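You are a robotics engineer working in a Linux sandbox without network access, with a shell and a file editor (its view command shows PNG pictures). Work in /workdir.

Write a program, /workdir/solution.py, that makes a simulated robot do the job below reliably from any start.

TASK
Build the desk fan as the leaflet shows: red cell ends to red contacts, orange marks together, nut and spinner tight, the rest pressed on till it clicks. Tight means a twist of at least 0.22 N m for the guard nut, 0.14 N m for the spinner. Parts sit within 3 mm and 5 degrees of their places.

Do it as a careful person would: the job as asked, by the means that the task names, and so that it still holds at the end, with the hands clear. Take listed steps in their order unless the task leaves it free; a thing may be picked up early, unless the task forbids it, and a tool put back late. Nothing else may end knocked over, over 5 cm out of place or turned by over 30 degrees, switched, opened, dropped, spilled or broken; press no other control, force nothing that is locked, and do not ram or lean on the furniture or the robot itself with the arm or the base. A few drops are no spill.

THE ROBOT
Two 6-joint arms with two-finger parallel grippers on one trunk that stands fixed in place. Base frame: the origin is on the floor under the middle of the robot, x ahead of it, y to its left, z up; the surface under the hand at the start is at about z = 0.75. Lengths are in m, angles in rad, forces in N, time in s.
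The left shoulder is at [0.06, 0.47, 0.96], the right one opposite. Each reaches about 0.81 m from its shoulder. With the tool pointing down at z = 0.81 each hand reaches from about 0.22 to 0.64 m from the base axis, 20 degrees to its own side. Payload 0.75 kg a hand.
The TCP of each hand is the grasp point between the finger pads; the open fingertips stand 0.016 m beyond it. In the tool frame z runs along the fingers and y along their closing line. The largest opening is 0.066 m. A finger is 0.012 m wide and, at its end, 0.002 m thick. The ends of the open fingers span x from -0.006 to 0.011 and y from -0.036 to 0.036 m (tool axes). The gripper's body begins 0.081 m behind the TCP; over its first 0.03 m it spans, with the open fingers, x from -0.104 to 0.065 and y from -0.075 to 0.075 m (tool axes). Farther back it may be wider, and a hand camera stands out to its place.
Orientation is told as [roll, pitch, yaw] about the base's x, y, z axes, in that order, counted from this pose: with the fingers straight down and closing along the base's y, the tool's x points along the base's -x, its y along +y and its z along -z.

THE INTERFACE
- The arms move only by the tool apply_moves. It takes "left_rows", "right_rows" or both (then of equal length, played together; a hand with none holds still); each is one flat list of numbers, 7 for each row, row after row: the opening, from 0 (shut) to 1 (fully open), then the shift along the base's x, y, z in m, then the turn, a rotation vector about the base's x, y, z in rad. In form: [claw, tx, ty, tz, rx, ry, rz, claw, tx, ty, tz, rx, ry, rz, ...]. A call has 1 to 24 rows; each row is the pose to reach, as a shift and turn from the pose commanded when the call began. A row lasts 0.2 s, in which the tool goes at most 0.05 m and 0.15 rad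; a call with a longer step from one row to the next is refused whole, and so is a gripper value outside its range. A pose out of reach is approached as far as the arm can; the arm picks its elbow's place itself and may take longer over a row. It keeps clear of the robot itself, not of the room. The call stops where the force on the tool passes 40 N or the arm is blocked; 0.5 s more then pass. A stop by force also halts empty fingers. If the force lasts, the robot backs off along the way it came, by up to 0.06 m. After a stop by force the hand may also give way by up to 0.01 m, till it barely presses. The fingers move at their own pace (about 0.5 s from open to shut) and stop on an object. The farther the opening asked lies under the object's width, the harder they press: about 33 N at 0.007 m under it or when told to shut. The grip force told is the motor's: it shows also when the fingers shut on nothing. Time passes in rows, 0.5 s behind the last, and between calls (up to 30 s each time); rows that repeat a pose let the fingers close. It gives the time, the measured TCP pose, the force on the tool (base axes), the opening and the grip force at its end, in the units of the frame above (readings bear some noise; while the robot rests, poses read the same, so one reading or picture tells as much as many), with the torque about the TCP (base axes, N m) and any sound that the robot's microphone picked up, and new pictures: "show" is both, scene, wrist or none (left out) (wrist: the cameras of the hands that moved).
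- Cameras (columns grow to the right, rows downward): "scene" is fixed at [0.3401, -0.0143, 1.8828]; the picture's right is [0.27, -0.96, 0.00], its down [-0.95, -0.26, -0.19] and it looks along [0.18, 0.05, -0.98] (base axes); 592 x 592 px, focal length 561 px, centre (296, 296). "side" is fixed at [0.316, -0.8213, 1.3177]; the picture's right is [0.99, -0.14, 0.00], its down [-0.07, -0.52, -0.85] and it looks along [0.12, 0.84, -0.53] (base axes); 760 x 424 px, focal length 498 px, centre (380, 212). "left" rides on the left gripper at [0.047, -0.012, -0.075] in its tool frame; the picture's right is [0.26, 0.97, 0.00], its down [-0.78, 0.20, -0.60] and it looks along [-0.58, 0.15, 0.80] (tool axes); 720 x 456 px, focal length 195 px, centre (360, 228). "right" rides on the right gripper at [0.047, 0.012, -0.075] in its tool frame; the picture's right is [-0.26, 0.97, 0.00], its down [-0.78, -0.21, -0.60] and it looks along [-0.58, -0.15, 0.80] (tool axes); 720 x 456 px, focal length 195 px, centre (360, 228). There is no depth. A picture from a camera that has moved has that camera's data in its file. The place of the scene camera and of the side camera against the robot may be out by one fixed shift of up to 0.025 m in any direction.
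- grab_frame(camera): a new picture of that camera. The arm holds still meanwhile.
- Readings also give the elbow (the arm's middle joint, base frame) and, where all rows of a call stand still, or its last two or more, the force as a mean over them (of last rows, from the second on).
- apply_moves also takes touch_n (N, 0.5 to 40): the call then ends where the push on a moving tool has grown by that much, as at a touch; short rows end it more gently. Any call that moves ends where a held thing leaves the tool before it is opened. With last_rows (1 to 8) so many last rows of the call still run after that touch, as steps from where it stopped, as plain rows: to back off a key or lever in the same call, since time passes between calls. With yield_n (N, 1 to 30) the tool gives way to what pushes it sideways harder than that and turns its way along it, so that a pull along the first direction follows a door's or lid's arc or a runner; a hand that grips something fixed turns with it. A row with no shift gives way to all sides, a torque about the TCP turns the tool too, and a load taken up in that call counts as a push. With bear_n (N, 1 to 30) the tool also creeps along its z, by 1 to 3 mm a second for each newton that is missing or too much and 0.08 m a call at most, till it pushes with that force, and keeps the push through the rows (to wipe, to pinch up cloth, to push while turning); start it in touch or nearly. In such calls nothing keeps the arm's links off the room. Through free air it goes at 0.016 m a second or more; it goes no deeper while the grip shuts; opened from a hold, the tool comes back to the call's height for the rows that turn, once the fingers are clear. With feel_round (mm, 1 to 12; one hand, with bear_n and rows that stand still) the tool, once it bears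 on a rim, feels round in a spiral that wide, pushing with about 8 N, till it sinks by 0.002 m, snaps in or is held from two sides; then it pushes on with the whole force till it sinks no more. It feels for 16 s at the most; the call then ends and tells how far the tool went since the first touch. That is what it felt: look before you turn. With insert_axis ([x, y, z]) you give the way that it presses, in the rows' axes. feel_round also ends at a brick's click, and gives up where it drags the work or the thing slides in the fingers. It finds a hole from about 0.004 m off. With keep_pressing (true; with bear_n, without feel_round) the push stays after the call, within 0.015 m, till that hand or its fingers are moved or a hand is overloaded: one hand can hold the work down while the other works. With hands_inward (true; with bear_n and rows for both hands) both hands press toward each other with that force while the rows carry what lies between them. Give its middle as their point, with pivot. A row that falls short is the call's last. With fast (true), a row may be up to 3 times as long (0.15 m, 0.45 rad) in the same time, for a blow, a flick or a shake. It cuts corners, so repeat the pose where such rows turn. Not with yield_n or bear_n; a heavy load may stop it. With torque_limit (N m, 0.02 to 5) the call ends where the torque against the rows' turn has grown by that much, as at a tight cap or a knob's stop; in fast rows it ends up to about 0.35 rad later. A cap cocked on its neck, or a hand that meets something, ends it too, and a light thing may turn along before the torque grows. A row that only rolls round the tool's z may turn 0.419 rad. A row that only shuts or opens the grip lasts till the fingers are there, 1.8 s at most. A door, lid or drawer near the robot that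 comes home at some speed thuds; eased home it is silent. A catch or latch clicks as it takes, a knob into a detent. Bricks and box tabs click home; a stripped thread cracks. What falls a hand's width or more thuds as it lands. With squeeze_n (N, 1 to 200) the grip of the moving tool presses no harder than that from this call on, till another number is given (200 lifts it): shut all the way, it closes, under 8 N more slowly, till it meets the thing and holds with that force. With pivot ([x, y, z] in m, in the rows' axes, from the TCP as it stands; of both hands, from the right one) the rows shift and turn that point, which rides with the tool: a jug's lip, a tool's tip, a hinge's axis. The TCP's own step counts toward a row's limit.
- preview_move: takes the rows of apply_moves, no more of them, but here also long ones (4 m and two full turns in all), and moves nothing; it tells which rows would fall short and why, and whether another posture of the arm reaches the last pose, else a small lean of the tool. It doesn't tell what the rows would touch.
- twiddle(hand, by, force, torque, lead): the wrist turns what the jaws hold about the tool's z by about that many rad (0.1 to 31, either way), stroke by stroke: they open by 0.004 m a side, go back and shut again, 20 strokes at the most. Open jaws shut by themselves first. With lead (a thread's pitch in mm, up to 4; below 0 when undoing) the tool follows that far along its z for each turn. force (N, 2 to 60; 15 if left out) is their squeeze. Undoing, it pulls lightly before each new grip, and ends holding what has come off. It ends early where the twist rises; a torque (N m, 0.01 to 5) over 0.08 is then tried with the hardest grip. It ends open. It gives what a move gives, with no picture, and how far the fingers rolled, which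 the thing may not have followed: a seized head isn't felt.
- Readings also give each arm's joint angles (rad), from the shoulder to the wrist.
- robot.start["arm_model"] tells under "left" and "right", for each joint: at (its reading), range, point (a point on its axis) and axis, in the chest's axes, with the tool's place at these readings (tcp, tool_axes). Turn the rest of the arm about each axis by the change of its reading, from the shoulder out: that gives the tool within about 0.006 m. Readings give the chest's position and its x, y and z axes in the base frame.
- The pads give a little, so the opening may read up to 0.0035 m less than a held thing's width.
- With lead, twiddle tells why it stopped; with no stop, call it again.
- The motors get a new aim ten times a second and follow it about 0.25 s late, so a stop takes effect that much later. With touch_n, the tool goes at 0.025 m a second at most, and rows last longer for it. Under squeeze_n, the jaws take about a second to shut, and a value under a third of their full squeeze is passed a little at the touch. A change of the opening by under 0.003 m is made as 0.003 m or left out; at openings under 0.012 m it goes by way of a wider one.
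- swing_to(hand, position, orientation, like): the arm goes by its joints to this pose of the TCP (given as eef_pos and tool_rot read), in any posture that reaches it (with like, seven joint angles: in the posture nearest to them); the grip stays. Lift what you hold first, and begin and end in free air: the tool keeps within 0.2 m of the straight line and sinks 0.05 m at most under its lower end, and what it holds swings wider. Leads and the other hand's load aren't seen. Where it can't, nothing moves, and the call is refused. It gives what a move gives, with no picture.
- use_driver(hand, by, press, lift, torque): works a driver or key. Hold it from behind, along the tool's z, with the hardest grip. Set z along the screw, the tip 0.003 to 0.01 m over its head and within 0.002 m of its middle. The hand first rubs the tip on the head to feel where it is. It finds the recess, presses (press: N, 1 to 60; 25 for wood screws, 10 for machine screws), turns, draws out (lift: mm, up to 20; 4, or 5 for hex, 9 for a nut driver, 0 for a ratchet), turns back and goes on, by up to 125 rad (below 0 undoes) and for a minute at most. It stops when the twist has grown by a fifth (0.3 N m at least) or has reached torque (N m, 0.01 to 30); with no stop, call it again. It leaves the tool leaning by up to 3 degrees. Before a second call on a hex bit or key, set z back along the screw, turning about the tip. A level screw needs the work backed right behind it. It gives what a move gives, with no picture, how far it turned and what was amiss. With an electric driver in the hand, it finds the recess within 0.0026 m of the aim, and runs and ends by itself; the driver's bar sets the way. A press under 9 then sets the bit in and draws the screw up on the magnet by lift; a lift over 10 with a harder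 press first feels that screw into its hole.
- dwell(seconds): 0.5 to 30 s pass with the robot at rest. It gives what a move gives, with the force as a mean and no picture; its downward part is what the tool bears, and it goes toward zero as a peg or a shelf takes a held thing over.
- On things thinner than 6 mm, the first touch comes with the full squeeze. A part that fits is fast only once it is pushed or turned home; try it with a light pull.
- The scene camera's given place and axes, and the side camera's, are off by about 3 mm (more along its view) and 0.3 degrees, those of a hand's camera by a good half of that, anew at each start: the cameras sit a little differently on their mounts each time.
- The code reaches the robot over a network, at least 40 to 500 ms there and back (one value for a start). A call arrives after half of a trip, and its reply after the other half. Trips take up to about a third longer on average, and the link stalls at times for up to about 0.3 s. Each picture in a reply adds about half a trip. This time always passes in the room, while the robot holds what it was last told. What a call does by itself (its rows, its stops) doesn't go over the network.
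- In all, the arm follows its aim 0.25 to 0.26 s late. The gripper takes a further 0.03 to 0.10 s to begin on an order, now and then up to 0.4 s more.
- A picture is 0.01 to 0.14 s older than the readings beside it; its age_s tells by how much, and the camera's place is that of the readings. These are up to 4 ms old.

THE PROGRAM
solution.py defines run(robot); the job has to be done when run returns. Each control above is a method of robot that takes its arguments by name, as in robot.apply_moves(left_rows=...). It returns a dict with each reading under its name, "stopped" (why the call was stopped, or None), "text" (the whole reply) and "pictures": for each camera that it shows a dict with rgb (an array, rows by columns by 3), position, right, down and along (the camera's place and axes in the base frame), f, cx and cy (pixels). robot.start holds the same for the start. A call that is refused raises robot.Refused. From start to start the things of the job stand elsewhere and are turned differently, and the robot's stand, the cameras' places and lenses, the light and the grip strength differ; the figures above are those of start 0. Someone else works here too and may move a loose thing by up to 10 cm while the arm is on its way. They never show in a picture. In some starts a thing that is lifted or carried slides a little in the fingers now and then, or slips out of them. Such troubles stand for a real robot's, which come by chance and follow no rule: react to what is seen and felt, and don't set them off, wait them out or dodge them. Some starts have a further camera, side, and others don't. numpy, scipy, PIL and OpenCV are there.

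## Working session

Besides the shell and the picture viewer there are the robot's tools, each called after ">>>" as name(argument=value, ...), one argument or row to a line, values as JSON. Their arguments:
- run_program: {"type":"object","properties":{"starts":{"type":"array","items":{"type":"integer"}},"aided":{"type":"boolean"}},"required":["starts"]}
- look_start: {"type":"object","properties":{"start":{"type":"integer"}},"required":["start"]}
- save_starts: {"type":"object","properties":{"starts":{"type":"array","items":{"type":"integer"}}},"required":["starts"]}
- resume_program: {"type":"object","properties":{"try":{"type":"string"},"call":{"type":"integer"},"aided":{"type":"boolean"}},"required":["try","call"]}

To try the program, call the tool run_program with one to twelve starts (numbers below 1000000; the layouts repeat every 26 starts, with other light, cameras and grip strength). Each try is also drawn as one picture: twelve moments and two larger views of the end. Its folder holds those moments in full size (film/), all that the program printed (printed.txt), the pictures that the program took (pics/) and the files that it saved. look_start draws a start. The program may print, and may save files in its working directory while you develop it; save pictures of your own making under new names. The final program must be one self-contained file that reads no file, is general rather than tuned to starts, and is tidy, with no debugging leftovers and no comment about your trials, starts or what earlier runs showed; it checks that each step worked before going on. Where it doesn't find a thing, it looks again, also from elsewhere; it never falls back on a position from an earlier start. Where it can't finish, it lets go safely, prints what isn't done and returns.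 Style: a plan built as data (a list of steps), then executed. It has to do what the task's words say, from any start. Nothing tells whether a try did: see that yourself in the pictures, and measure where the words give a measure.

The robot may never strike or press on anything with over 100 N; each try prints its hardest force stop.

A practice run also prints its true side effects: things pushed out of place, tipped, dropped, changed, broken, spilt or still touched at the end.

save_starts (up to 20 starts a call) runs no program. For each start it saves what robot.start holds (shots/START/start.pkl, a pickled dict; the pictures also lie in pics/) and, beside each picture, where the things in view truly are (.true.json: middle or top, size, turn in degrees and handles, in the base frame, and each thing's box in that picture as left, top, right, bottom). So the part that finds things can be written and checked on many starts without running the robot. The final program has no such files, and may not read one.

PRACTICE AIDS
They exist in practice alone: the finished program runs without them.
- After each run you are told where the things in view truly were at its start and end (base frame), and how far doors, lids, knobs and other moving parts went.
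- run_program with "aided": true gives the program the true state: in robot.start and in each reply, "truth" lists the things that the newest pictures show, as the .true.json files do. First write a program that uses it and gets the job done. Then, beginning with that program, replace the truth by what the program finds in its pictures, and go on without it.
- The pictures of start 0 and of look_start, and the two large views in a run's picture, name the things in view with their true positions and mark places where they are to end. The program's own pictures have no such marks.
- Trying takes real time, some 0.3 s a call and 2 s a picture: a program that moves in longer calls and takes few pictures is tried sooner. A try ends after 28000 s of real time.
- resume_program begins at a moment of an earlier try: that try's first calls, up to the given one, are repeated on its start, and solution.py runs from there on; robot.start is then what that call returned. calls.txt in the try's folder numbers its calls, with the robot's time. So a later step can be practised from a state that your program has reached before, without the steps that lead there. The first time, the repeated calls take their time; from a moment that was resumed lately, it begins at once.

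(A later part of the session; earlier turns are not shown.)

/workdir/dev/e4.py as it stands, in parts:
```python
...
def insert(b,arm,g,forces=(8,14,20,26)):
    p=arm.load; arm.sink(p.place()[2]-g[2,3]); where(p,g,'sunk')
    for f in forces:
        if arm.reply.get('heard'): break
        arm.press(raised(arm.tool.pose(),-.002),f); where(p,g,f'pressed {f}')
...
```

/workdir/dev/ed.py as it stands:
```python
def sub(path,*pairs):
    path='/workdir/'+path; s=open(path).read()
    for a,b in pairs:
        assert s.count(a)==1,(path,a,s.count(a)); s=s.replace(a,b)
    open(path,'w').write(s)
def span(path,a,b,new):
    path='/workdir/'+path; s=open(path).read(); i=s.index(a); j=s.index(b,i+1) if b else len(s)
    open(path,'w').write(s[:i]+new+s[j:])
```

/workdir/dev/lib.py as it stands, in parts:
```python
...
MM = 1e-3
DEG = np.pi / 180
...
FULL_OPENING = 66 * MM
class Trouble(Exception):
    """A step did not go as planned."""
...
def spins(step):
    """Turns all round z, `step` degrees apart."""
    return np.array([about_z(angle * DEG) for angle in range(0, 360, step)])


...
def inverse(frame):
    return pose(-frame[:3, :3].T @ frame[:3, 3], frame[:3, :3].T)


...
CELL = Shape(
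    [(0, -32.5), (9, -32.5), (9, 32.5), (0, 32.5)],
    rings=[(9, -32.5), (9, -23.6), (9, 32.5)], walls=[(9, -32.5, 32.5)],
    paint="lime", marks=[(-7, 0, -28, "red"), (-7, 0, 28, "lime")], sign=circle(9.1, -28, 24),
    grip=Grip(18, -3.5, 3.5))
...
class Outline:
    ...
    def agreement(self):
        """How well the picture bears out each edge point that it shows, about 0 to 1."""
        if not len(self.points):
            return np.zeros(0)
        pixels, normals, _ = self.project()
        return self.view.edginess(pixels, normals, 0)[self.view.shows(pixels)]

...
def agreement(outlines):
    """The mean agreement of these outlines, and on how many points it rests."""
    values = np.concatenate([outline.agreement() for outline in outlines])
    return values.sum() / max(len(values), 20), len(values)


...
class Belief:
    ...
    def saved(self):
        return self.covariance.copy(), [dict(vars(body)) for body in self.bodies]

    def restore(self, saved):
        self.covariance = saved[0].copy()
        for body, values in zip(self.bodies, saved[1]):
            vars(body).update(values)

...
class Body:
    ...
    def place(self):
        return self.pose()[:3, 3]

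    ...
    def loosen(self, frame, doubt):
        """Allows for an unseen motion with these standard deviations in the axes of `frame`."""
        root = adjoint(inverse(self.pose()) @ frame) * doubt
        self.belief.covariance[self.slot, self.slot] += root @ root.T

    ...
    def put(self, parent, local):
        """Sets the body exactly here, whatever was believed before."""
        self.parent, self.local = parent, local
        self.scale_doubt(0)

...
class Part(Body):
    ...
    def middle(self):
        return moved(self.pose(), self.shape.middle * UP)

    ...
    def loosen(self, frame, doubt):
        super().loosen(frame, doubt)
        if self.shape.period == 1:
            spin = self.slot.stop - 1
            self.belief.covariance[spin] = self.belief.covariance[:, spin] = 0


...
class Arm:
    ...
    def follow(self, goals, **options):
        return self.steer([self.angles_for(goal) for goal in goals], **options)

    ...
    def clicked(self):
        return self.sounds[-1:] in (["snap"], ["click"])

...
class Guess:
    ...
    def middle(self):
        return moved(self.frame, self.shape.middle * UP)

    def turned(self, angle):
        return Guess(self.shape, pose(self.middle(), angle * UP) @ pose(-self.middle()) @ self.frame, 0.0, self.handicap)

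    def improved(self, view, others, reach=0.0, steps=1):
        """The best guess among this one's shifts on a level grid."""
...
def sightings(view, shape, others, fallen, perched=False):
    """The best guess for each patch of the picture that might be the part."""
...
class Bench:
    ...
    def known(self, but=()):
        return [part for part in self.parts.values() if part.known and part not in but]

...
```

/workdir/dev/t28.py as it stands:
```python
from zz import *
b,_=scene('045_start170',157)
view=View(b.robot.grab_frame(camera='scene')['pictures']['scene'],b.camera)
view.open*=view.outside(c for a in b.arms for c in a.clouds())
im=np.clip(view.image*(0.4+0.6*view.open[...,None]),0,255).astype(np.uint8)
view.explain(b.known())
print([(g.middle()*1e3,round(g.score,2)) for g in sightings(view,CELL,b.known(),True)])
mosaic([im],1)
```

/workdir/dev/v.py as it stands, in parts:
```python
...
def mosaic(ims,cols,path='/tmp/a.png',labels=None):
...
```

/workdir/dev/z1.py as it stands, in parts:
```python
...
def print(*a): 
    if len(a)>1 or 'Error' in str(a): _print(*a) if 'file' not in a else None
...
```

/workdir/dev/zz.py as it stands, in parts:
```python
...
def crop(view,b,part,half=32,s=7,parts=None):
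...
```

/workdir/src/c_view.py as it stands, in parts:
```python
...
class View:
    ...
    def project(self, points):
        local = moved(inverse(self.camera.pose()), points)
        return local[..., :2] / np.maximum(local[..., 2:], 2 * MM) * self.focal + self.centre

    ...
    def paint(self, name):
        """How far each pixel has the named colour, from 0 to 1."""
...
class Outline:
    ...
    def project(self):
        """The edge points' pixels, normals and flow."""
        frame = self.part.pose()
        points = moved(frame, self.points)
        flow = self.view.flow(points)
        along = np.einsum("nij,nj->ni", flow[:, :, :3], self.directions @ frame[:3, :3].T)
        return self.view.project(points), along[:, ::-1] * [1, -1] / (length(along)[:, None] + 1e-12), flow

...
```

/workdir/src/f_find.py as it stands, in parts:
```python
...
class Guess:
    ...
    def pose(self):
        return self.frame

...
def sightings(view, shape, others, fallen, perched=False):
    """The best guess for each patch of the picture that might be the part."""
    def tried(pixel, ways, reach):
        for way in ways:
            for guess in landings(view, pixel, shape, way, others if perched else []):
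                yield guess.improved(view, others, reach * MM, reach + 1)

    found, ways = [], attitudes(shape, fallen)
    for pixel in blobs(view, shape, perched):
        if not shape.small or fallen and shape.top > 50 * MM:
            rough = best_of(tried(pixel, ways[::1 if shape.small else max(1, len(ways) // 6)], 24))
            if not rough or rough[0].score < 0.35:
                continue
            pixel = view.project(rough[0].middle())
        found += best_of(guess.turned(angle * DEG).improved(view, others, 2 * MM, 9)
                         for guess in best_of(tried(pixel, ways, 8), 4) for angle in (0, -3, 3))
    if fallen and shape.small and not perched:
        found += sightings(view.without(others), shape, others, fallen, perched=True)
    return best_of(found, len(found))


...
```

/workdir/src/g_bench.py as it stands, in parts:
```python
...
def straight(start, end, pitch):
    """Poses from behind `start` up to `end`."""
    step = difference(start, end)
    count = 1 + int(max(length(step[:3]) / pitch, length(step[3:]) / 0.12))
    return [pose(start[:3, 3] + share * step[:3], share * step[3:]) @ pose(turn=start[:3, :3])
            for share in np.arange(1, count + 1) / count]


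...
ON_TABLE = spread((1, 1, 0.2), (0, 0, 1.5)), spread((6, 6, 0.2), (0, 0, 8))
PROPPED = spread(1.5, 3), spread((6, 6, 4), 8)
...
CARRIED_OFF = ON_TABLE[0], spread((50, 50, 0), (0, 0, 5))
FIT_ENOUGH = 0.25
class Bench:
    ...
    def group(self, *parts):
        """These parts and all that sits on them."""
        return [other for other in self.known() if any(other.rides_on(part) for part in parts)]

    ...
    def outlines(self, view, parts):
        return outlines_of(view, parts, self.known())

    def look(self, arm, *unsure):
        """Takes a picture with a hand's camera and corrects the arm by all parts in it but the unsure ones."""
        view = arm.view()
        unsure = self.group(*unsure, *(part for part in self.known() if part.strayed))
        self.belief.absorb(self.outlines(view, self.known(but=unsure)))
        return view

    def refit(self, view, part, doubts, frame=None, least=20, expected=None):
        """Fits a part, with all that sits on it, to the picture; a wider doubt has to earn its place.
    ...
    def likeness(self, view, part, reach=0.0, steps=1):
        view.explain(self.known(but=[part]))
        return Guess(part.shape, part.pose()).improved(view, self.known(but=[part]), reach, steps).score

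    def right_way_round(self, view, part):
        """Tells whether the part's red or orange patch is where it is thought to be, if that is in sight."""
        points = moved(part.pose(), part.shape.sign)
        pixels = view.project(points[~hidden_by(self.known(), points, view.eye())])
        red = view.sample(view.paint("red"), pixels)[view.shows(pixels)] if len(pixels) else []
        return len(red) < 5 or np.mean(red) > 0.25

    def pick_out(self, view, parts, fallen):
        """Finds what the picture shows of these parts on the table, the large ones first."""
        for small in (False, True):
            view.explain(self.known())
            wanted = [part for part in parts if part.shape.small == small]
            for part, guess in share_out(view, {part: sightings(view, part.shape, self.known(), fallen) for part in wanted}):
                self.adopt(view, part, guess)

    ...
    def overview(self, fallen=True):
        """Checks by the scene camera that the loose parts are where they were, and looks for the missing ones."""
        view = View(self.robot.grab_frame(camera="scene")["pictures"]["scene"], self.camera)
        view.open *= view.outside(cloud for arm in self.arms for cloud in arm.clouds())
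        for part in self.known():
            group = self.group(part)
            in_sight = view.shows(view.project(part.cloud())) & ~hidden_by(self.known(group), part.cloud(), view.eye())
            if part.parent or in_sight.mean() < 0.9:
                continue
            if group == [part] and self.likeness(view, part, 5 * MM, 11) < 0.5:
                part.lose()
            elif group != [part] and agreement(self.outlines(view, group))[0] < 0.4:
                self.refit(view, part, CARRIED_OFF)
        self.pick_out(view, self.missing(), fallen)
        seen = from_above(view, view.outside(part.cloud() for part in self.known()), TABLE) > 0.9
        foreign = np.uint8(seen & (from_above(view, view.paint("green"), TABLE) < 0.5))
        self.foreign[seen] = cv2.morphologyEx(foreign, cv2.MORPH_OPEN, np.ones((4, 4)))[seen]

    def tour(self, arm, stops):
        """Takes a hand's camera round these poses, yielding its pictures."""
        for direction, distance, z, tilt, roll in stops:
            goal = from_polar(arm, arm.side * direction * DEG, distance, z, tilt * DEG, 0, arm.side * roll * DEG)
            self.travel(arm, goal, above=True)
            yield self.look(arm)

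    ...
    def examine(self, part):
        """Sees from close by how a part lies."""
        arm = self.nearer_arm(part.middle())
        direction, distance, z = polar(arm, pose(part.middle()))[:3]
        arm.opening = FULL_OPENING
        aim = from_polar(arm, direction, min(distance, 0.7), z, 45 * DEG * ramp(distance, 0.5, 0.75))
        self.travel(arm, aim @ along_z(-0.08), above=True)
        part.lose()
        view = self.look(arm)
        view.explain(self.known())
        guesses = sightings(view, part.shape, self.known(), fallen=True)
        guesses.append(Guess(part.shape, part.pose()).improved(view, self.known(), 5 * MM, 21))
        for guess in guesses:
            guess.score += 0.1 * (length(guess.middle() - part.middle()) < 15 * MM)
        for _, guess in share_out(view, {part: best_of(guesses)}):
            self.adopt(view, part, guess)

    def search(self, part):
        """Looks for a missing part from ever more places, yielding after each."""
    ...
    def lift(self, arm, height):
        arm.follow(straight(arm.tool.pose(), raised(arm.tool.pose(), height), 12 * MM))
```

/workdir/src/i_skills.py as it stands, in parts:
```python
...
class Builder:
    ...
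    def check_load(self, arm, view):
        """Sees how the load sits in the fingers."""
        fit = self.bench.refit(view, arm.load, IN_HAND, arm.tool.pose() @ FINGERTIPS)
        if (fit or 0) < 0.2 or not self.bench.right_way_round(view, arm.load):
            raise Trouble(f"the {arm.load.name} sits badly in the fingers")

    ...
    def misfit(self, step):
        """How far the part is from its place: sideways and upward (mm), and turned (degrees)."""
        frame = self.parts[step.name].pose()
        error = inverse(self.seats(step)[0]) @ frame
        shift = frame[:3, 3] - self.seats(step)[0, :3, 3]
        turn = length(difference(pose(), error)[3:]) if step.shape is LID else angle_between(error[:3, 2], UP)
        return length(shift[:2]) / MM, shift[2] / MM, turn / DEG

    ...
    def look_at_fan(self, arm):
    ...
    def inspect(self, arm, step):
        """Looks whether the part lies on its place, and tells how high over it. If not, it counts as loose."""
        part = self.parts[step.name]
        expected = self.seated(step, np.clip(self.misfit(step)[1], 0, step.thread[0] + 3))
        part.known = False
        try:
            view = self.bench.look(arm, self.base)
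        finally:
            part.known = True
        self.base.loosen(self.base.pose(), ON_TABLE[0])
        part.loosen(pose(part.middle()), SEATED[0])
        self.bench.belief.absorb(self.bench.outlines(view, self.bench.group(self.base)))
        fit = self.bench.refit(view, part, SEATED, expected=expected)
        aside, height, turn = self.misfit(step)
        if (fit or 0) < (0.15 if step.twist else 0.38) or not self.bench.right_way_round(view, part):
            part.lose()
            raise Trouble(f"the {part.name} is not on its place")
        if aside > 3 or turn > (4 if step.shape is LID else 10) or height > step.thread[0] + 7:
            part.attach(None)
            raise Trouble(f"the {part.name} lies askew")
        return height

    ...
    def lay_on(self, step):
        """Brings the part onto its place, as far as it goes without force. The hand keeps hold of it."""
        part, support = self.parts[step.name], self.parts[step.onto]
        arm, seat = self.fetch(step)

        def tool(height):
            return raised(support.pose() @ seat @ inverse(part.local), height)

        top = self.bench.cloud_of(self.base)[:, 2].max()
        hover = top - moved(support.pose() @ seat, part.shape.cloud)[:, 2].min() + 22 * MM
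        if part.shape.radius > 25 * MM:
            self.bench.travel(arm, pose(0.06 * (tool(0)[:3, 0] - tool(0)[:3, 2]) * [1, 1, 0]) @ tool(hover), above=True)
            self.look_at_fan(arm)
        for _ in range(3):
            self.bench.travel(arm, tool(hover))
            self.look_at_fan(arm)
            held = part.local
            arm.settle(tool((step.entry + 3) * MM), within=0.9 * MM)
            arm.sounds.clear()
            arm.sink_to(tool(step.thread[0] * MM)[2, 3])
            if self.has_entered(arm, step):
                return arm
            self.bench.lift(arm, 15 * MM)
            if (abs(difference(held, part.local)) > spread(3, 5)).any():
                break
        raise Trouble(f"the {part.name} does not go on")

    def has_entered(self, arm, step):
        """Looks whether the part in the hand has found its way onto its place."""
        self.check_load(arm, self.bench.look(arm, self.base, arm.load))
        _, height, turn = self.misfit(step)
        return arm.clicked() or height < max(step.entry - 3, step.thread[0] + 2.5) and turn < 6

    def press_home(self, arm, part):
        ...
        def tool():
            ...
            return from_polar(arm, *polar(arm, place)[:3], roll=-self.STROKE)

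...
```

View /tmp/a.png

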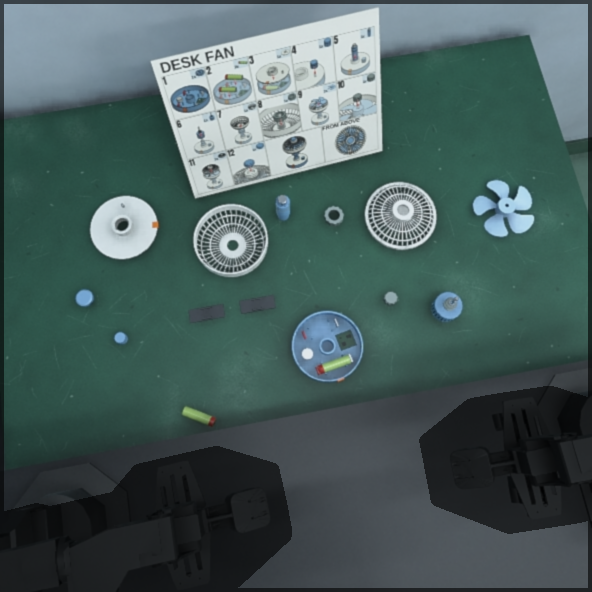

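```bash
cd /workdir && cat src/c_view.py; cd dev; cat >> t28.py <<'E'
g=sightings(view,CELL,b.known(),True)[0]
p=b.parts['second cell']; p.put(None,g.frame); 
c=np.round(view.project(p.middle())).astype(int)
ims=[crop(view,b,p,32,7)]
for n in ('lime','red','any'):
    ims.append(cv2.resize(np.repeat((view.paint(n)[c[1]-32:c[1]+32,c[0]-32:c[0]+32]*255).astype(np.uint8)[...,None],3,2),None,fx=7,fy=7))
mosaic(ims,4)
g2=max((g.turned(a*DEG).improved(view,b.known(),8*MM,17) for a in range(-20,21,4)),key=lambda g:g.score); print(g2.middle()*1e3,g2.score)
E
python t28.py
```

```text
# ---------------------------------------------------------------- pictures

class View:
    """One picture, and the camera (a Body) that took it."""

    def __init__(self, picture, camera):
        self.camera = camera
        self.focal = picture["f"]
        self.centre = np.array([picture["cx"], picture["cy"]]) - 0.5
        self.image = cv2.GaussianBlur(np.asarray(picture["rgb"], np.float32), (0, 0), 0.6)
        self.open = np.zeros(self.image.shape[:2], np.float32)
        self.open[4:-4, 4:-4] = 1
        self.unexplained = np.ones_like(self.open)
        self.fields, self.paints = {}, {}

    @staticmethod
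    def told_pose(picture):
        """Where the robot says that the camera is."""
        left, _, right = np.linalg.svd(np.array([picture["right"], picture["down"], picture["along"]]).T)
        return pose(picture["position"], left @ right)

    def eye(self):
        return self.camera.pose()[:3, 3]

    def project(self, points):
        local = moved(inverse(self.camera.pose()), points)
        return local[..., :2] / np.maximum(local[..., 2:], 2 * MM) * self.focal + self.centre

    def on_level(self, pixels, z):
        """The points at height z that the pixels show."""
        frame = self.camera.pose()
        rays = np.insert((pixels - self.centre) / self.focal, 2, 1, axis=-1) @ frame[:3, :3].T
        return frame[:3, 3] + rays * (z - frame[2, 3]) / rays[..., 2:]

    def flow(self, points):
        """How the points' pixels move with a twist of the points: n x 2 x 6."""
        frame = self.camera.pose()
        local = moved(inverse(frame), points)
        depth = np.maximum(local[:, 2], 2 * MM)[:, None, None]
        shift = self.focal / depth * (frame[:3, :2].T - local[:, :2, None] / depth * frame[:3, 2])
        return np.concatenate([shift, np.cross(points[:, None], shift)], axis=2)

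    def outside(self, clouds):
        """A mask of the pixels that keep clear of the convex hull of each cloud of points."""
        mask = np.ones_like(self.open)
        for points in clouds:
            points = points[moved(inverse(self.camera.pose()), points)[:, 2] > -30 * MM]
            if len(points) > 2:
                hull = cv2.convexHull(np.round(self.project(points)).astype(np.int32))
                cv2.fillConvexPoly(mask, hull, 0)
                cv2.polylines(mask, [hull], True, 0, 7)
        return mask

    def explain(self, parts):
        self.unexplained = self.outside(part.cloud() for part in parts)

    @staticmethod
    def sample(image, pixels):
        grid = np.asarray(pixels, np.float32).reshape(len(pixels), -1, 2)
        values = cv2.remap(image, grid, None, cv2.INTER_LINEAR, borderMode=cv2.BORDER_REPLICATE)
        return values.reshape(np.shape(pixels)[:-1] + image.shape[2:])

    def shows(self, pixels):
        return self.sample(self.open, pixels) > 0.9

    def paint(self, name):
        """How far each pixel has the named colour, from 0 to 1."""
        if not self.paints:
            light = self.image[..., 1] + 4
            red, blue = (np.log((self.image[..., channel] + 4) / light) for channel in (0, 2))
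            self.paints = {
                "green": ramp(red + blue, -0.14, -0.26) * ramp(red - blue, 0.1, 0) * ramp(blue, 0.04, -0.03),
                "blue": ramp(blue, -0.02, 0.07) * ramp(blue - red, 0.1, 0.22) * ramp(light, 45, 75),
                "pale": ramp(np.hypot(red, blue), 0.24, 0.14) * ramp(light, 85, 120),
                "lime": ramp(red - blue, 0.08, 0.2) * ramp(red, 0.1, 0.02) * ramp(light, 80, 120),
                "red": ramp(red, 0.06, 0.35)}
            self.paints["any"] = np.minimum(sum(self.paints[colour] for colour in ("blue", "pale", "lime", "red")), 1)
        return self.paints[name]

    def field(self, blur):
        """The picture's edges as vectors at twice their angle, of about equal length for all clear edges."""
        if not self.fields:
            across, down = (cv2.Sobel(self.image, cv2.CV_32F, *order) / 8 for order in ((1, 0), (0, 1)))
            xx, yy, xy = (across ** 2).sum(2), (down ** 2).sum(2), (across * down).sum(2)
            self.fields[0] = np.dstack([xx - yy, 2 * xy]) * (self.open / (xx + yy + 60))[..., None]
        if blur not in self.fields:
            self.fields[blur] = cv2.GaussianBlur(self.fields[0], (0, 0), blur)
        return self.fields[blur]

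    def without(self, parts):
        """A copy of the view in which the edges of these parts are rubbed out."""
        other, field = copy.copy(self), self.field(0).copy()
        for outline in outlines_of(self, parts, parts):
            for x, y in np.round(outline.project()[0]).astype(int).tolist():
                cv2.circle(field, (x, y), 2, (0, 0), -1)
        other.fields = {0: field}
        return other

    def edginess(self, pixels, normals, blur):
        """How well edges with these normals fit the picture at these pixels, each from -1 to 1."""
        values = self.sample(self.field(blur), pixels)
        x, y = normals[..., 0], normals[..., 1]
        return values[..., 0] * np.float32(x * x - y * y) + values[..., 1] * np.float32(2 * x * y)

    def nearest_edges(self, pixels, normals, reach):
        """For each pixel, the way along its normal to the likeliest edge, and that edge's weight."""
        steps = np.arange(-reach - 1, reach + 1.01, 0.5)
        line = pixels[:, None] + normals[:, None] * steps[:, None]
        beside = (normals[:, ::-1] * [1, -1])[:, None]
        colours = sum(self.sample(self.image, line + k * beside) for k in (-1, 0, 1)) / 3
        slope = length(colours[:, 2:] - colours[:, :-2])
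        before, at, after, steps = slope[:, :-2], slope[:, 1:-1], slope[:, 2:], steps[2:-2]
        merit = (at > before) * (at >= after) * at / (at + 15) * np.exp(-(steps / reach) ** 2)
        best = np.arange(len(pixels)), merit.argmax(1)
        before, at, after = before[best], at[best], after[best]
        way = steps[best[1]] + 0.25 * np.clip((before - after) / (before - 2 * at + after - 1e-6), -1, 1)
        return way, (merit[best] > 0) * at ** 2 / (at ** 2 + 64) / (1 + (way / (0.4 * reach)) ** 2)


class Outline:
    """The edges of one part that a view should show."""

    def __init__(self, view, part, others):
        self.view, self.part = view, part
        frame, eye = part.pose(), view.eye()
        pitch = 2.5 * length(eye - frame[:3, 3]) / view.focal
        points, directions = part.shape.edges(moved(inverse(frame), eye), pitch)
        placed = moved(frame, points)
        seen = (abs(view.project(placed) - view.centre) < view.centre + 10).all(1)
        seen[seen] = ~hidden_by(others, placed[seen], eye)
        self.points, self.directions = points[seen], directions[seen]

    def project(self):
        """The edge points' pixels, normals and flow."""
        frame = self.part.pose()
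        points = moved(frame, self.points)
        flow = self.view.flow(points)
        along = np.einsum("nij,nj->ni", flow[:, :, :3], self.directions @ frame[:3, :3].T)
        return self.view.project(points), along[:, ::-1] * [1, -1] / (length(along)[:, None] + 1e-12), flow

    def agreement(self):
        """How well the picture bears out each edge point that it shows, about 0 to 1."""
        if not len(self.points):
            return np.zeros(0)
        pixels, normals, _ = self.project()
        return self.view.edginess(pixels, normals, 0)[self.view.shows(pixels)]

    def match(self, reach):
        """Normal equations for the twist that takes the part onto the picture's edges."""
        pixels, normals, flow = self.project()
        way, weight = self.view.nearest_edges(pixels, normals, reach)
        weight = weight * self.view.shows(pixels)
        rows = np.einsum("ni,nij->nj", normals, flow)
        matrix, vector = rows.T * weight @ rows, rows.T * weight @ way
        doubt = adjoint(self.part.pose()) * spread(0.2, 0.2 * MM / self.part.shape.extent / DEG)
        damping = np.eye(6) + matrix @ doubt @ doubt.T
        return np.linalg.solve(damping, matrix), np.linalg.solve(damping, vector)


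def outlines_of(view, parts, among):
    return [Outline(view, part, [other for other in among if other is not part]) for part in parts]


def agreement(outlines):
    """The mean agreement of these outlines, and on how many points it rests."""
    values = np.concatenate([outline.agreement() for outline in outlines])
    return values.sum() / max(len(values), 20), len(values)


def hidden_by(parts, points, eye):
    """Which of the points lie behind one of the parts."""
    hidden = np.zeros(len(points), bool)
    rays = (points - eye) / length(points - eye)[:, None]
    for part in parts:
        frame = part.pose()
        near = ~hidden & (length(np.cross(rays, frame[:3, 3] - eye)) < part.shape.extent)
        if near.any():
            back = inverse(frame)
            hidden[near] = part.shape.hides(moved(back, points[near]), moved(back, eye))
    return hidden
[(array([223.4, 253.8, 759. ]), np.float32(0.56)), (array([270.5, -26.9, 783. ]), np.float32(0.34)), (array([264.5, -40.5, 783. ]), np.float32(0.21)), (array([927.3,  62. , 759. ]), np.float32(0.02))]
[223.4 251.8 759. ] 0.6029393
```

View /tmp/a.png

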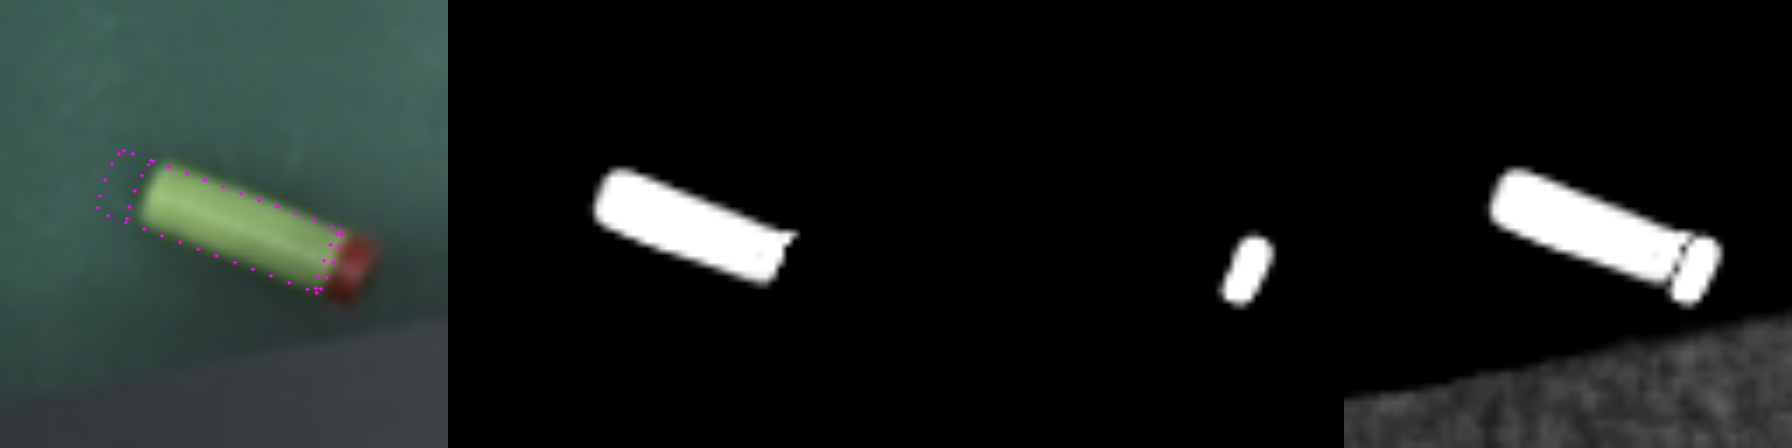

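```bash
cd /workdir && cat src/d_belief.py | sed -n 1,160p; cat src/h_plan.py
```

```text
# ---------------------------------------------------------------- what is believed about the room

class Belief:
    """A Kalman filter over the poses of a tree of bodies, six numbers for each."""

    def __init__(self):
        self.bodies = []
        self.covariance = np.zeros((0, 0))
        self.random = np.random.default_rng(0)

    def add(self, body, doubt):
        self.bodies.append(body)
        self.covariance = np.pad(self.covariance, (0, 6))
        self.covariance[-6:, -6:] = np.diag(doubt ** 2)
        return slice(len(self.covariance) - 6, len(self.covariance))

    def nudge(self, change):
        for body in self.bodies:
            body.nudge(change[body.slot])

    def saved(self):
        return self.covariance.copy(), [dict(vars(body)) for body in self.bodies]

    def restore(self, saved):
        self.covariance = saved[0].copy()
        for body, values in zip(self.bodies, saved[1]):
            vars(body).update(values)

    def search(self, outlines):
        """The likely change of state that lays the outlines best on the picture, found by random trial."""
        view = outlines[0].view
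        pixels, normals, flows = zip(*(outline.project() for outline in outlines))
        values, vectors = np.linalg.eigh(self.covariance)
        root = vectors * np.sqrt(np.maximum(values, 0))
        camera = view.camera.jacobian()
        flow = np.vstack([f @ ((o.part.jacobian() - camera) @ root) for o, f in zip(outlines, flows)])
        some = self.random.permutation(len(flow))[:500]
        pixels, normals, flow = np.vstack(pixels)[some], np.vstack(normals)[some], flow[some].reshape(-1, len(root))
        axes = np.linalg.eigh(flow.T @ flow)[1][:, -6:]
        flow = np.float32(flow @ axes)
        sizes = np.sqrt(2 * (flow ** 2).mean(0)) + 1e-6
        if sizes.max() < 0.7:
            return np.zeros(len(root))
        trials = 1.3 * self.random.normal(size=(4000 if sizes.max() > 4 else 1000, 6))
        for blur in [b for b in (5, 3.5, 2.5) if b < sizes.max()] + [1.8, 1.3, 1, 1]:
            fit = view.edginess(np.float32(pixels) + (np.float32(trials) @ flow.T).reshape(len(trials), -1, 2),
                                normals, blur).mean(1)
            best = trials[np.argsort((trials ** 2).sum(1) * 0.002 / blur - fit)[:40]]
            trials = np.repeat(best, 20, 0)
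            trials[1:] += self.random.normal(size=trials[1:].shape) * np.minimum(0.5 * blur / sizes, 0.5)
        return root @ axes @ best[0]

    def absorb(self, outlines, search=True, least=0.25):
        """Corrects the state by the picture. Outlines that agree less than `least` have no say."""
        outlines = [outline for outline in outlines if len(outline.points) >= 12]
        if not outlines:
            return
        change = self.search(outlines) if search else np.zeros(len(self.covariance))
        self.nudge(change)
        size = len(change)
        for reach in (3, 2.5, 2, 1.5, 1.5):
            if reach == 2:
                outlines = [outline for outline in outlines if agreement([outline])[0] > least]
            matrix, vector = np.zeros((size, size)), np.zeros(size)
            for outline in outlines:
                jacobian = outline.part.jacobian() - outline.view.camera.jacobian()
                own_matrix, own_vector = outline.match(reach)
                matrix += jacobian.T @ own_matrix @ jacobian
                vector += jacobian.T @ own_vector
            covariance = np.linalg.solve(np.eye(size) + self.covariance @ matrix, self.covariance)
            step = covariance @ (vector + matrix @ change) - change
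            self.nudge(step)
            change += step
        self.covariance = (covariance + covariance.T) / 2


class Body:
    """A frame whose pose in its parent (None: the room) is only known so well."""

    def __init__(self, belief, parent, local, doubt):
        self.belief, self.parent, self.local = belief, parent, local
        self.slot = belief.add(self, doubt)

    def pose(self):
        return self.parent.pose() @ self.local if self.parent else self.local

    def place(self):
        return self.pose()[:3, 3]

    def nudge(self, change):
        self.local = self.local @ pose(change[:3], change[3:])

    def own_jacobian(self):
        return adjoint(self.pose())

    def jacobian(self):
        """The body's twist in the room for each number of the state."""
        result = self.parent.jacobian() if self.parent else np.zeros((6, len(self.belief.covariance)))
        result[:, self.slot] = self.own_jacobian()
        return result

    def loosen(self, frame, doubt):
        """Allows for an unseen motion with these standard deviations in the axes of `frame`."""
        root = adjoint(inverse(self.pose()) @ frame) * doubt
        self.belief.covariance[self.slot, self.slot] += root @ root.T

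    def scale_doubt(self, factor):
        self.belief.covariance[self.slot] *= factor
        self.belief.covariance[:, self.slot] *= factor

    def put(self, parent, local):
        """Sets the body exactly here, whatever was believed before."""
        self.parent, self.local = parent, local
        self.scale_doubt(0)

    def attach(self, parent):
        """Makes the body ride with another from where it is now."""
        frame = self.pose()
        mapping = np.eye(len(self.belief.covariance))
        mapping[self.slot] = adjoint(inverse(frame)) @ (self.jacobian() - (parent.jacobian() if parent else 0))
        self.belief.covariance = mapping @ self.belief.covariance @ mapping.T
        self.parent, self.local = parent, inverse(parent.pose()) @ frame if parent else frame


class Part(Body):
    """A part of the fan. Its parent is the hand that holds it, the part that it sits on, or None."""

    def __init__(self, belief, name, shape):
        super().__init__(belief, None, pose(), spread(0, 0))
        self.name, self.shape = name, shape
        self.grip = shape.grip
        self.known = self.strayed = False

    def middle(self):
        return moved(self.pose(), self.shape.middle * UP)

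    def cloud(self):
        return moved(self.pose(), self.shape.cloud)

    def tilt(self):
        return angle_between(self.pose()[:3, 2], UP)

    def stands(self):
        return self.tilt() < 3 * DEG and self.place()[2] < TABLE + 3 * MM

    def rides_on(self, other):
        return self is other or isinstance(self.parent, Part) and self.parent.rides_on(other)

    def lose(self):
        self.put(None, self.pose())
        self.known, self.strayed = False, True

    def loosen(self, frame, doubt):
        super().loosen(frame, doubt)
        if self.shape.period == 1:
            spin = self.slot.stop - 1
            self.belief.covariance[spin] = self.belief.covariance[:, spin] = 0
# ---------------------------------------------------------------- choosing arm, grip and way

TILTS = (0, 8, 16, 24, 32, 40, 48, 54, 59, 64)
RELAY = 6.0


def has_fallen(part):
    return part.shape.small and part.shape is not CELL and part.tilt() > 15 * DEG


def holds_on(part):
    """The poses of the tool in a part's frame that hold it, and what is to be said against each."""
    grip = part.grip
    if part.shape is CELL:
        holds = np.vstack([grip.holds(range(42, 139, 8), depth) for depth in (4.5, 1.5)])
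        return holds, np.repeat([0, 1.5], len(holds) // 2) + 2 * abs(holds[:, 2, 2])
    holds = grip.holds(range(0, 181, 9) if has_fallen(part) else TILTS)
    slanted, sign_hidden = holds[:, 2, 2] > -np.cos(12 * DEG), holds[:, :3, 0] @ part.shape.sign.sum(0) < 0
    return holds, 0.7 * slanted + 0.6 * sign_hidden


def on_map(chart, points):
    """The chart's values under the points."""
    cells = np.clip((points[..., :2] - MAP[0, 0]) / GRID + 0.5, 0, np.array(chart.shape) - 1).astype(int)
    return chart[cells[..., 0], cells[..., 1]]


def depth_in(mask):
    return cv2.distanceTransform(np.uint8(mask), cv2.DIST_L2, 5) * GRID


@dataclass
class Carry:
    """One arm takes the part in a hold and brings it to a goal: its last one, or a place to change the grip."""
    arm: Arm
    hold: np.ndarray
    goal: np.ndarray
    last: bool
    cost: float


class Planner:
    """Weighs the ways to handle one part."""

    def __init__(self, bench, part):
        self.bench, self.part = bench, part
        self.holds, self.hold_costs = holds_on(part)

    def hindrance(self, tools, width):
        """What speaks against the gripper coming down to these poses: all that is near, and earlier mishaps."""
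        cloud = gripper_cloud(width * MM)
        room = np.min([self.bench.room(cloud, raised(tools, height), self.bench.group(self.part))
                       for height in (0, 0.02, 0.05)], axis=0)
        points = placed(tools, cloud)
        hand = points[:, -len(HAND_CLOUD):]
        over_table = points[..., 2].min(1) + 2 * MM - TABLE
        overhang = (on_map(depth_in(self.bench.foreign), hand) * (hand[..., 2] < TABLE + 0.13)).max(1)
        cost = 4 * ramp(room, 14 * MM, 0) ** 2 + 2 * ramp(over_table, 4 * MM, 0) + 3 * ramp(overhang, 0.02, 0.06)
        for mishap in self.bench.mishaps:
            apart = tools - mishap
            cost += 3 * ramp(length(length(apart[:, :3, :3])), 0.9, 0.2) * (length(apart[:, :3, 3]) < 0.1)
        return np.where(np.minimum(room, over_table) > 0.5 * MM, cost, np.inf)

    def weighed(self, tools, costs, width=None, count=300):
        """The costs with the hindrance added; only the `count` cheapest different poses are kept."""
        order = np.argsort(costs, axis=None)[:np.isfinite(costs).sum()]
        result = np.full(costs.size, np.inf)
        if len(order):
            tools = tools.reshape(-1, 4, 4)[order]
            _, first, same = np.unique((tools.reshape(-1, 16) @ np.sqrt(np.arange(2, 18))).round(6), True, True)
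            extra, kept = np.full(len(first), np.inf), np.argsort(first)[:count]
            extra[kept] = self.hindrance(tools[first[kept]], self.part.grip.width + 5 if width is None else width)
            result[order] = costs.ravel()[order] + extra[same]
        return result.reshape(costs.shape)

    def taking(self, arm):
        """The cost of taking the part in each hold."""
        tools = self.part.pose() @ self.holds
        return self.weighed(tools, arm.strain(tools) + self.hold_costs, count=600)

    def stations(self, site, keep_off):
        """Poses on free spots of the table where the part can be set down, and their costs."""
        shape = self.part.shape
        spots = np.stack(np.meshgrid(np.arange(0.29, 0.7, 0.025), np.arange(-0.45, 0.46, 0.025)), -1).reshape(-1, 2)
        room = on_map(depth_in(1 - self.bench.foreign), spots) + 0.01
        for other in self.bench.known(but=self.bench.group(self.part)):
            tall = ramp(other.cloud()[:, 2].max() - TABLE, 0.04, 0.1)
            spread_out = length(other.cloud()[:, :2] - other.middle()[:2]).max()
            room = np.minimum(room, length(spots - other.middle()[:2]) - spread_out - 0.06 * tall)
        room -= shape.extent if shape is CELL else shape.radius
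        reaches = np.array([length(spots - arm.shoulder[:2]) for arm in self.bench.arms])
        costs = (2 * ramp(room, 0.08, 0.02) ** 2 + 2 * length(spots - self.part.middle()[:2]) + length(spots - site)
                 + 2 * ramp(reaches.min(0), 0.52, 0.6) + ramp(spots[:, 0] - shape.radius, 0.3, 0.22)
                 + np.where((room > 0.015) & (length(spots - site) > keep_off + 0.01), 0, np.inf))
        order = np.argsort(costs)
        at_each_reach = (order[np.unique(np.clip(reach[order], 0.5, 0.74) // 0.02, True)[1]] for reach in reaches)
        best = np.unique(np.concatenate([order[:10], *at_each_reach]))
        ways = [(tilt * DEG, direction * DEG, cost) for tilt, cost in self.tilts().items() for direction in range(0, 360, 20)]
        return (np.array([shape.resting(*spot, *way[:2]) for spot in spots[best] for way in ways]),
                np.add.outer(costs[best], [way[2] for way in ways]).ravel())

    def tilts(self):
        """The tilts (degrees) at which the part may be let go, and their costs. A squat one rights itself a little."""
        if not has_fallen(self.part):
            return {90 if self.part.shape is CELL else 0: 0}
        return {0: 0, 18: 1.5, 90: 12, 99: 13, 108: 16} if self.part.shape.top < 20 * MM else {0: 0, 90: 12}

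    def direct(self, goals, goal_costs=0.0, last=True):
        """The cheapest Carry to one of the goals."""
        carries = []
        for arm in self.bench.arms:
            taking = self.taking(arm)
            usable = np.isfinite(taking) | (np.arange(len(taking)) == 0)
            tools = goals[:, None] @ self.holds[usable]
            costs = self.weighed(tools, taking[usable] + arm.strain(tools) + np.reshape(goal_costs, (-1, 1)))
            goal, hold = np.unravel_index(costs.argmin(), costs.shape)
            carries.append(Carry(arm, self.holds[usable][hold], goals[goal], last, costs.min()))
        return min(carries, key=lambda carry: carry.cost)

    def toward(self, goals, site, keep_off):
        """The first Carry on the cheapest way to one of the goals, with up to two changes of grip.

        A part that has fallen over is first stood up on the table.
        """
        stations, station_costs = self.stations(site, keep_off)
        if has_fallen(self.part):
            return self.direct(stations, station_costs, last=False)
        direct = self.direct(goals)
        if direct.cost < RELAY:
            return direct
        tools = goals[:, None] @ self.holds
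        strains = np.array([arm.strain(stations[:, None] @ self.holds) for arm in self.bench.arms])
        in_hand = np.array([self.weighed(tools, arm.strain(tools), count=400).min(0) for arm in self.bench.arms])
        for _ in range(2):
            onward = (strains + (in_hand + self.hold_costs)[:, None]).min((0, 2)) + station_costs + RELAY
            in_hand = np.minimum(in_hand, (strains + onward[:, None]).min(1))
        return min(direct, self.direct(stations, onward, last=False), key=lambda carry: carry.cost)

    def reaching(self, holds, width):
        """The arm and the hold, out of these, that suit best for work on the part where it is."""
        tools = self.part.pose() @ holds
        costs = np.array([self.weighed(tools, arm.strain(tools), width) + 2 * length(arm.tool.place() - self.part.place())
                          for arm in self.bench.arms])
        if np.isinf(costs.min()):
            raise Trouble(f"no arm reaches the {self.part.name}")
        arm, hold = np.unravel_index(costs.argmin(), costs.shape)
        return self.bench.arms[arm], holds[hold]
```

```bash
cd /workdir && python - <<'E'
import sys; sys.path.insert(0,'dev')
from ed import *
sub('src/f_find.py',("        if not shape.small or fallen and shape.top > 50 * MM:\n","        if not shape.small or fallen and shape.extent > 30 * MM:\n"))
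sub('src/g_bench.py',
("""            elif group != [part] and agreement(self.outlines(view, group))[0] < 0.4:
                self.refit(view, part, CARRIED_OFF)
""","""            elif group != [part] and (agreement(self.outlines(view, group))[0] < 0.4
                                      or not all(self.right_way_round(view, other) for other in group)):
                self.refit(view, part, CARRIED_OFF)
                self.spin_round(view, part)
"""),
("""    def pick_out(self, view, parts, fallen):""","""    def spin_round(self, view, part):
        \"\"\"Finds anew how a standing part, with all that sits on it, is turned about its axis.\"\"\"
        telling = [other for other in self.group(part) if other is part or len(other.shape.sign)]
        frames, scores = part.pose() @ spins(4), []
        for frame in frames:
            part.put(None, frame)
            scores.append(sum(self.likeness(view, other) for other in telling) - 0.08 * bool(scores))
        part.put(None, frames[np.argmax(scores)])
        self.refit(view, part, ON_TABLE)
        part.loosen(part.pose(), 2 * ON_TABLE[0])

    def pick_out(self, view, parts, fallen):"""),
("""        for direction, distance, z, tilt, roll in stops:
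""","""        arm.opening = FULL_OPENING
        for direction, distance, z, tilt, roll in stops:
"""))
sub('src/i_skills.py',
("""        if (fit or 0) < (0.15 if step.twist else 0.38) or not self.bench.right_way_round(view, part):""",
 """        if (fit or 0) < (0.15 if step.twist else 0.38) or height < -3.5 or not self.bench.right_way_round(view, part):"""),
("""            self.look_at_fan(arm)
            held = part.local
""","""            if not self.bench.right_way_round(self.look_at_fan(arm), support):
                raise Trouble("the fan has turned")
            held = part.local
"""),
("""            self.bench.lift(arm, 15 * MM)
            if (abs(diff""","""            if (abs(diff"""),
("""        \"\"\"Looks whether the part in the hand has found its way onto its place.\"\"\"
        self.check_load(arm, self.bench.look(arm, self.base, arm.load))
        _, height, turn = self.misfit(step)
        return arm.clicked() or height < max(step.entry - 3, step.thread[0] + 2.5) and turn < 6
""","""        \"\"\"Looks whether the part in the hand has found its way onto its place. If not, it is drawn off again.\"\"\"
        self.check_load(arm, self.bench.look(arm, self.base, arm.load))
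        _, height, turn = self.misfit(step)
        return arm.clicked() or height < max(step.entry - 3, step.thread[0] + 2.5) and turn < 6 or self.is_caught(arm)

    def is_caught(self, arm):
        \"\"\"Lifts the load a little. If the fan comes up with it, sets both back and tells so.\"\"\"
        start, fits = arm.tool.pose(), []
        self.bench.lift(arm, 20 * MM)
        view = self.bench.look(arm, self.base, arm.load)
        before = self.bench.belief.saved()
        for motion in (pose(), arm.tool.pose() @ inverse(start)):
            fits.append(self.bench.refit(view, self.base, PROPPED[:1], expected=motion @ self.base.pose()) or 0)
            self.bench.belief.restore(before)
        caught = fits[1] > max(fits[0] + 0.1, FIT_ENOUGH)
        if caught:
            arm.follow(straight(arm.tool.pose(), start, 6 * MM) + [start])
        return caught
"""))
E
grep -h "inspect" runs/04[45]_*/log.txt | python -c "
import sys,re,collections
d=collections.defaultdict(list)
for l in sys.stdin:
    m=re.search(r'inspect (\w+) \[(.*?)\]',l); d[m[1]].append(float(m[2].split()[1]))
for k,v in d.items(): v.sort(); print(k,v[:4],v[-3:])
"; for s in 168 163 164 166 170; do echo "--$s"; dev/S 045_start$s | tr '|' '\n' | grep -B4 -A1 -E "TROUBLE.*(does not go on|sits badly)" | cut -c1-150; done
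```

```text
cell1 [-0.8, -0.8, -0.7, -0.7] [1.0, 1.3, 1.8]
cell2 [-1.3, -1.2, -1.1, -0.9] [1.0, 1.1, 1.4]
lid [-0.6, -0.5, -0.5, -0.4] [1.2, 1.3, 1.3]
wheel [-1.4, -1.1, -0.9, -0.9] [1.0, 1.3, 1.9]
column [-1.1, -1.0, -1.0, -0.8] [1.6, 1.7, 1.7]
pod [-1.7, -1.7, -1.5, -1.5] [0.5, 1.1, 1.1]
deep [-0.2, -0.2, 0.0, 0.0] [0.6, 0.6, 0.7]
nut [-0.9, 0.3, 0.3, 0.4] [8.3, 8.6, 8.8]
prop [-0.6, -0.5, -0.5, -0.5] [-0.3, -0.3, -0.3]
spinner [-1.7, -1.5, -0.9, -0.7] [7.3, 7.4, 7.5]
dome [-6.8, -6.3, -0.7, -0.6] [1.1, 1.1, 1.4]
cap [-1.9, -0.5, -0.4, -0.2] [1.7, 1.8, 1.9]
--168
219 take wheel r 2.7 50/0/0/25 > 49/0/0/2
221 refit wheel 0.53 56 [-1.3 -2.2 0.8 -5.4 1.8 0.1] vs truth [2.1 1.4 3.8]
231 hover err [0.6 -1.6 4.8] [(6, -38)]
237 refit wheel 0.4 47 [-2. -4.5 8. 16.4 -5.2 -0.2] vs truth [2. 0.9 14.1]
238 TROUBLE the speed wheel does not go on
251 adopt wheel 1.06 [385.9 -126.6 750.] tilt 0 [3.9 3.4 0.] [(180, -21)]
--
303 adopt wheel 1.1 [313.9 -148.6 750.] tilt 0 [3.9 5.4 0.] [(0, 14)]
303 take wheel r 1.7 41/0/0/-1 > 48/0/0/40
315 hover err [0.3 0.2 -0.1] [(0, -16)]
321 refit wheel 0.75 43 [-3.3 -1.2 3. -6.8 19.1 0.2] vs truth [0.8 4. 4.4]
322 TROUBLE the speed wheel does not go on
334 adopt wheel 1.06 [366.2 -150.5 750.] tilt 0 [4.2 3.5 0.] [(0, -33)]
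--
337 adopt wheel 1.09 [366.6 -148.9 750.] tilt 0 [4.6 5.1 0.] [(0, -33)]
337 take wheel r 2.0 45/0/0/-7 > 48/0/0/110
350 hover err [0.9 -1.3 -0.5] [(0, -133)]
359 refit wheel 0.54 40 [1.2 -1.6 5.1 -15.3 -11.6 -0.2] vs truth [5.7 2.1 5.]
360 TROUBLE the speed wheel does not go on
374 adopt wheel 1.06 [363.6 -148.5 750.] tilt 0 [3.6 3.5 0.] [(0, -34)]
--163
667 == hub cap t=1248
668 take cap l 4.5 29/6/-5/-41 > 55/8/0/1
683 hover err [0.4 2. 4.5] [(0, -144)]
689 refit cap 0.46 123 [-1.9 2.2 0.3 -15. -7.6 -0.3] vs truth [8.2 -6.6 5.9]
690 TROUBLE the hub cap does not go on
704 adopt cap 1.16 [316.2 246.5 768.] tilt 180 [6.2 -9.5 18.] [(0, -119)]
--164
28 take cap r 1.0 50/0/0/2 > 28/0/0/5
51 take base r 5.3 42/0/0/-32 > 49/0/0/26
63 DROP base [310.6 -69.8 782.6]
66 refit base -0.02 288 [-0.1 0. 0. 0. 0. 0.] vs truth [-15.2 62.1 22.9]
66 TROUBLE the base sits badly in the fingers
70 adopt base 0.89 [309.9 -69.8 750.] tilt 0 [-4.8 2.6 0.] [(0, 65)]
--
367 adopt deep 1.03 [530.6 167.6 750.] tilt 0 [-3.4 2.6 0.] [(0, -92)]
367 take deep l 0.1 52/0/0/34 > 50/0/0/33
378 DROP deep guard [505.7 143.2 970.6]
381 refit deep 0.04 277 [0. 0. -0. 0. -0. -0.] vs truth [-186.5 -94.7 203.5]
381 TROUBLE the deep guard sits badly in the fingers
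384 adopt deep 0.99 [505.2 143.7 750.] tilt 0 [-4.8 2.7 0.] [(0, -96)]
--166
129 adopt lid 1.07 [700.5 382.2 750.] tilt 0 [-5.1 -2.4 0.] [(0, 106)]
129 take lid l 3.5 64/24/-2/-4 > 54/6/23/74
142 hover err [0.8 -1.3 0.2] [(0, -32)]
144 hover err [0.2 -1.1 0.2] [(0, -30)]
150 TROUBLE the lid sits badly in the fingers
158 tamp
--
264 take deep l 0.1 53/0/0/50 > 50/0/0/27
276 refit deep 0.79 282 [-1.1 4.3 -0.4 0.2 0.4 0.] vs truth [-6.3 -2.7 1.9]
277 DROP deep guard [578.7 195.1 852.7]
280 refit deep 0.02 283 [0. -0. 0. 0. -0. -0.] vs truth [-276.6 -151.7 204.3]
280 TROUBLE the deep guard sits badly in the fingers
283 adopt deep 1.01 [579. 195.4 750.] tilt 0 [-7. -2.6 0.] [(0, 17)]
--170
74 == first cell t=137
75 take cell1 l 3.1 44/0/0/-44 > 55/0/0/13
91 hover err [0. -1. -0.3] [(1, -81)]
97 refit cell1 0.63 136 [-0.1 0.8 1.3 -6. -1. -0.1] vs truth [8.5 6.7 0.8]
98 TROUBLE the first cell does not go on
110 adopt cell1 0.78 [314.1 152. 759.] tilt 90 [8.1 7. 0.] [(0, -60)]
```

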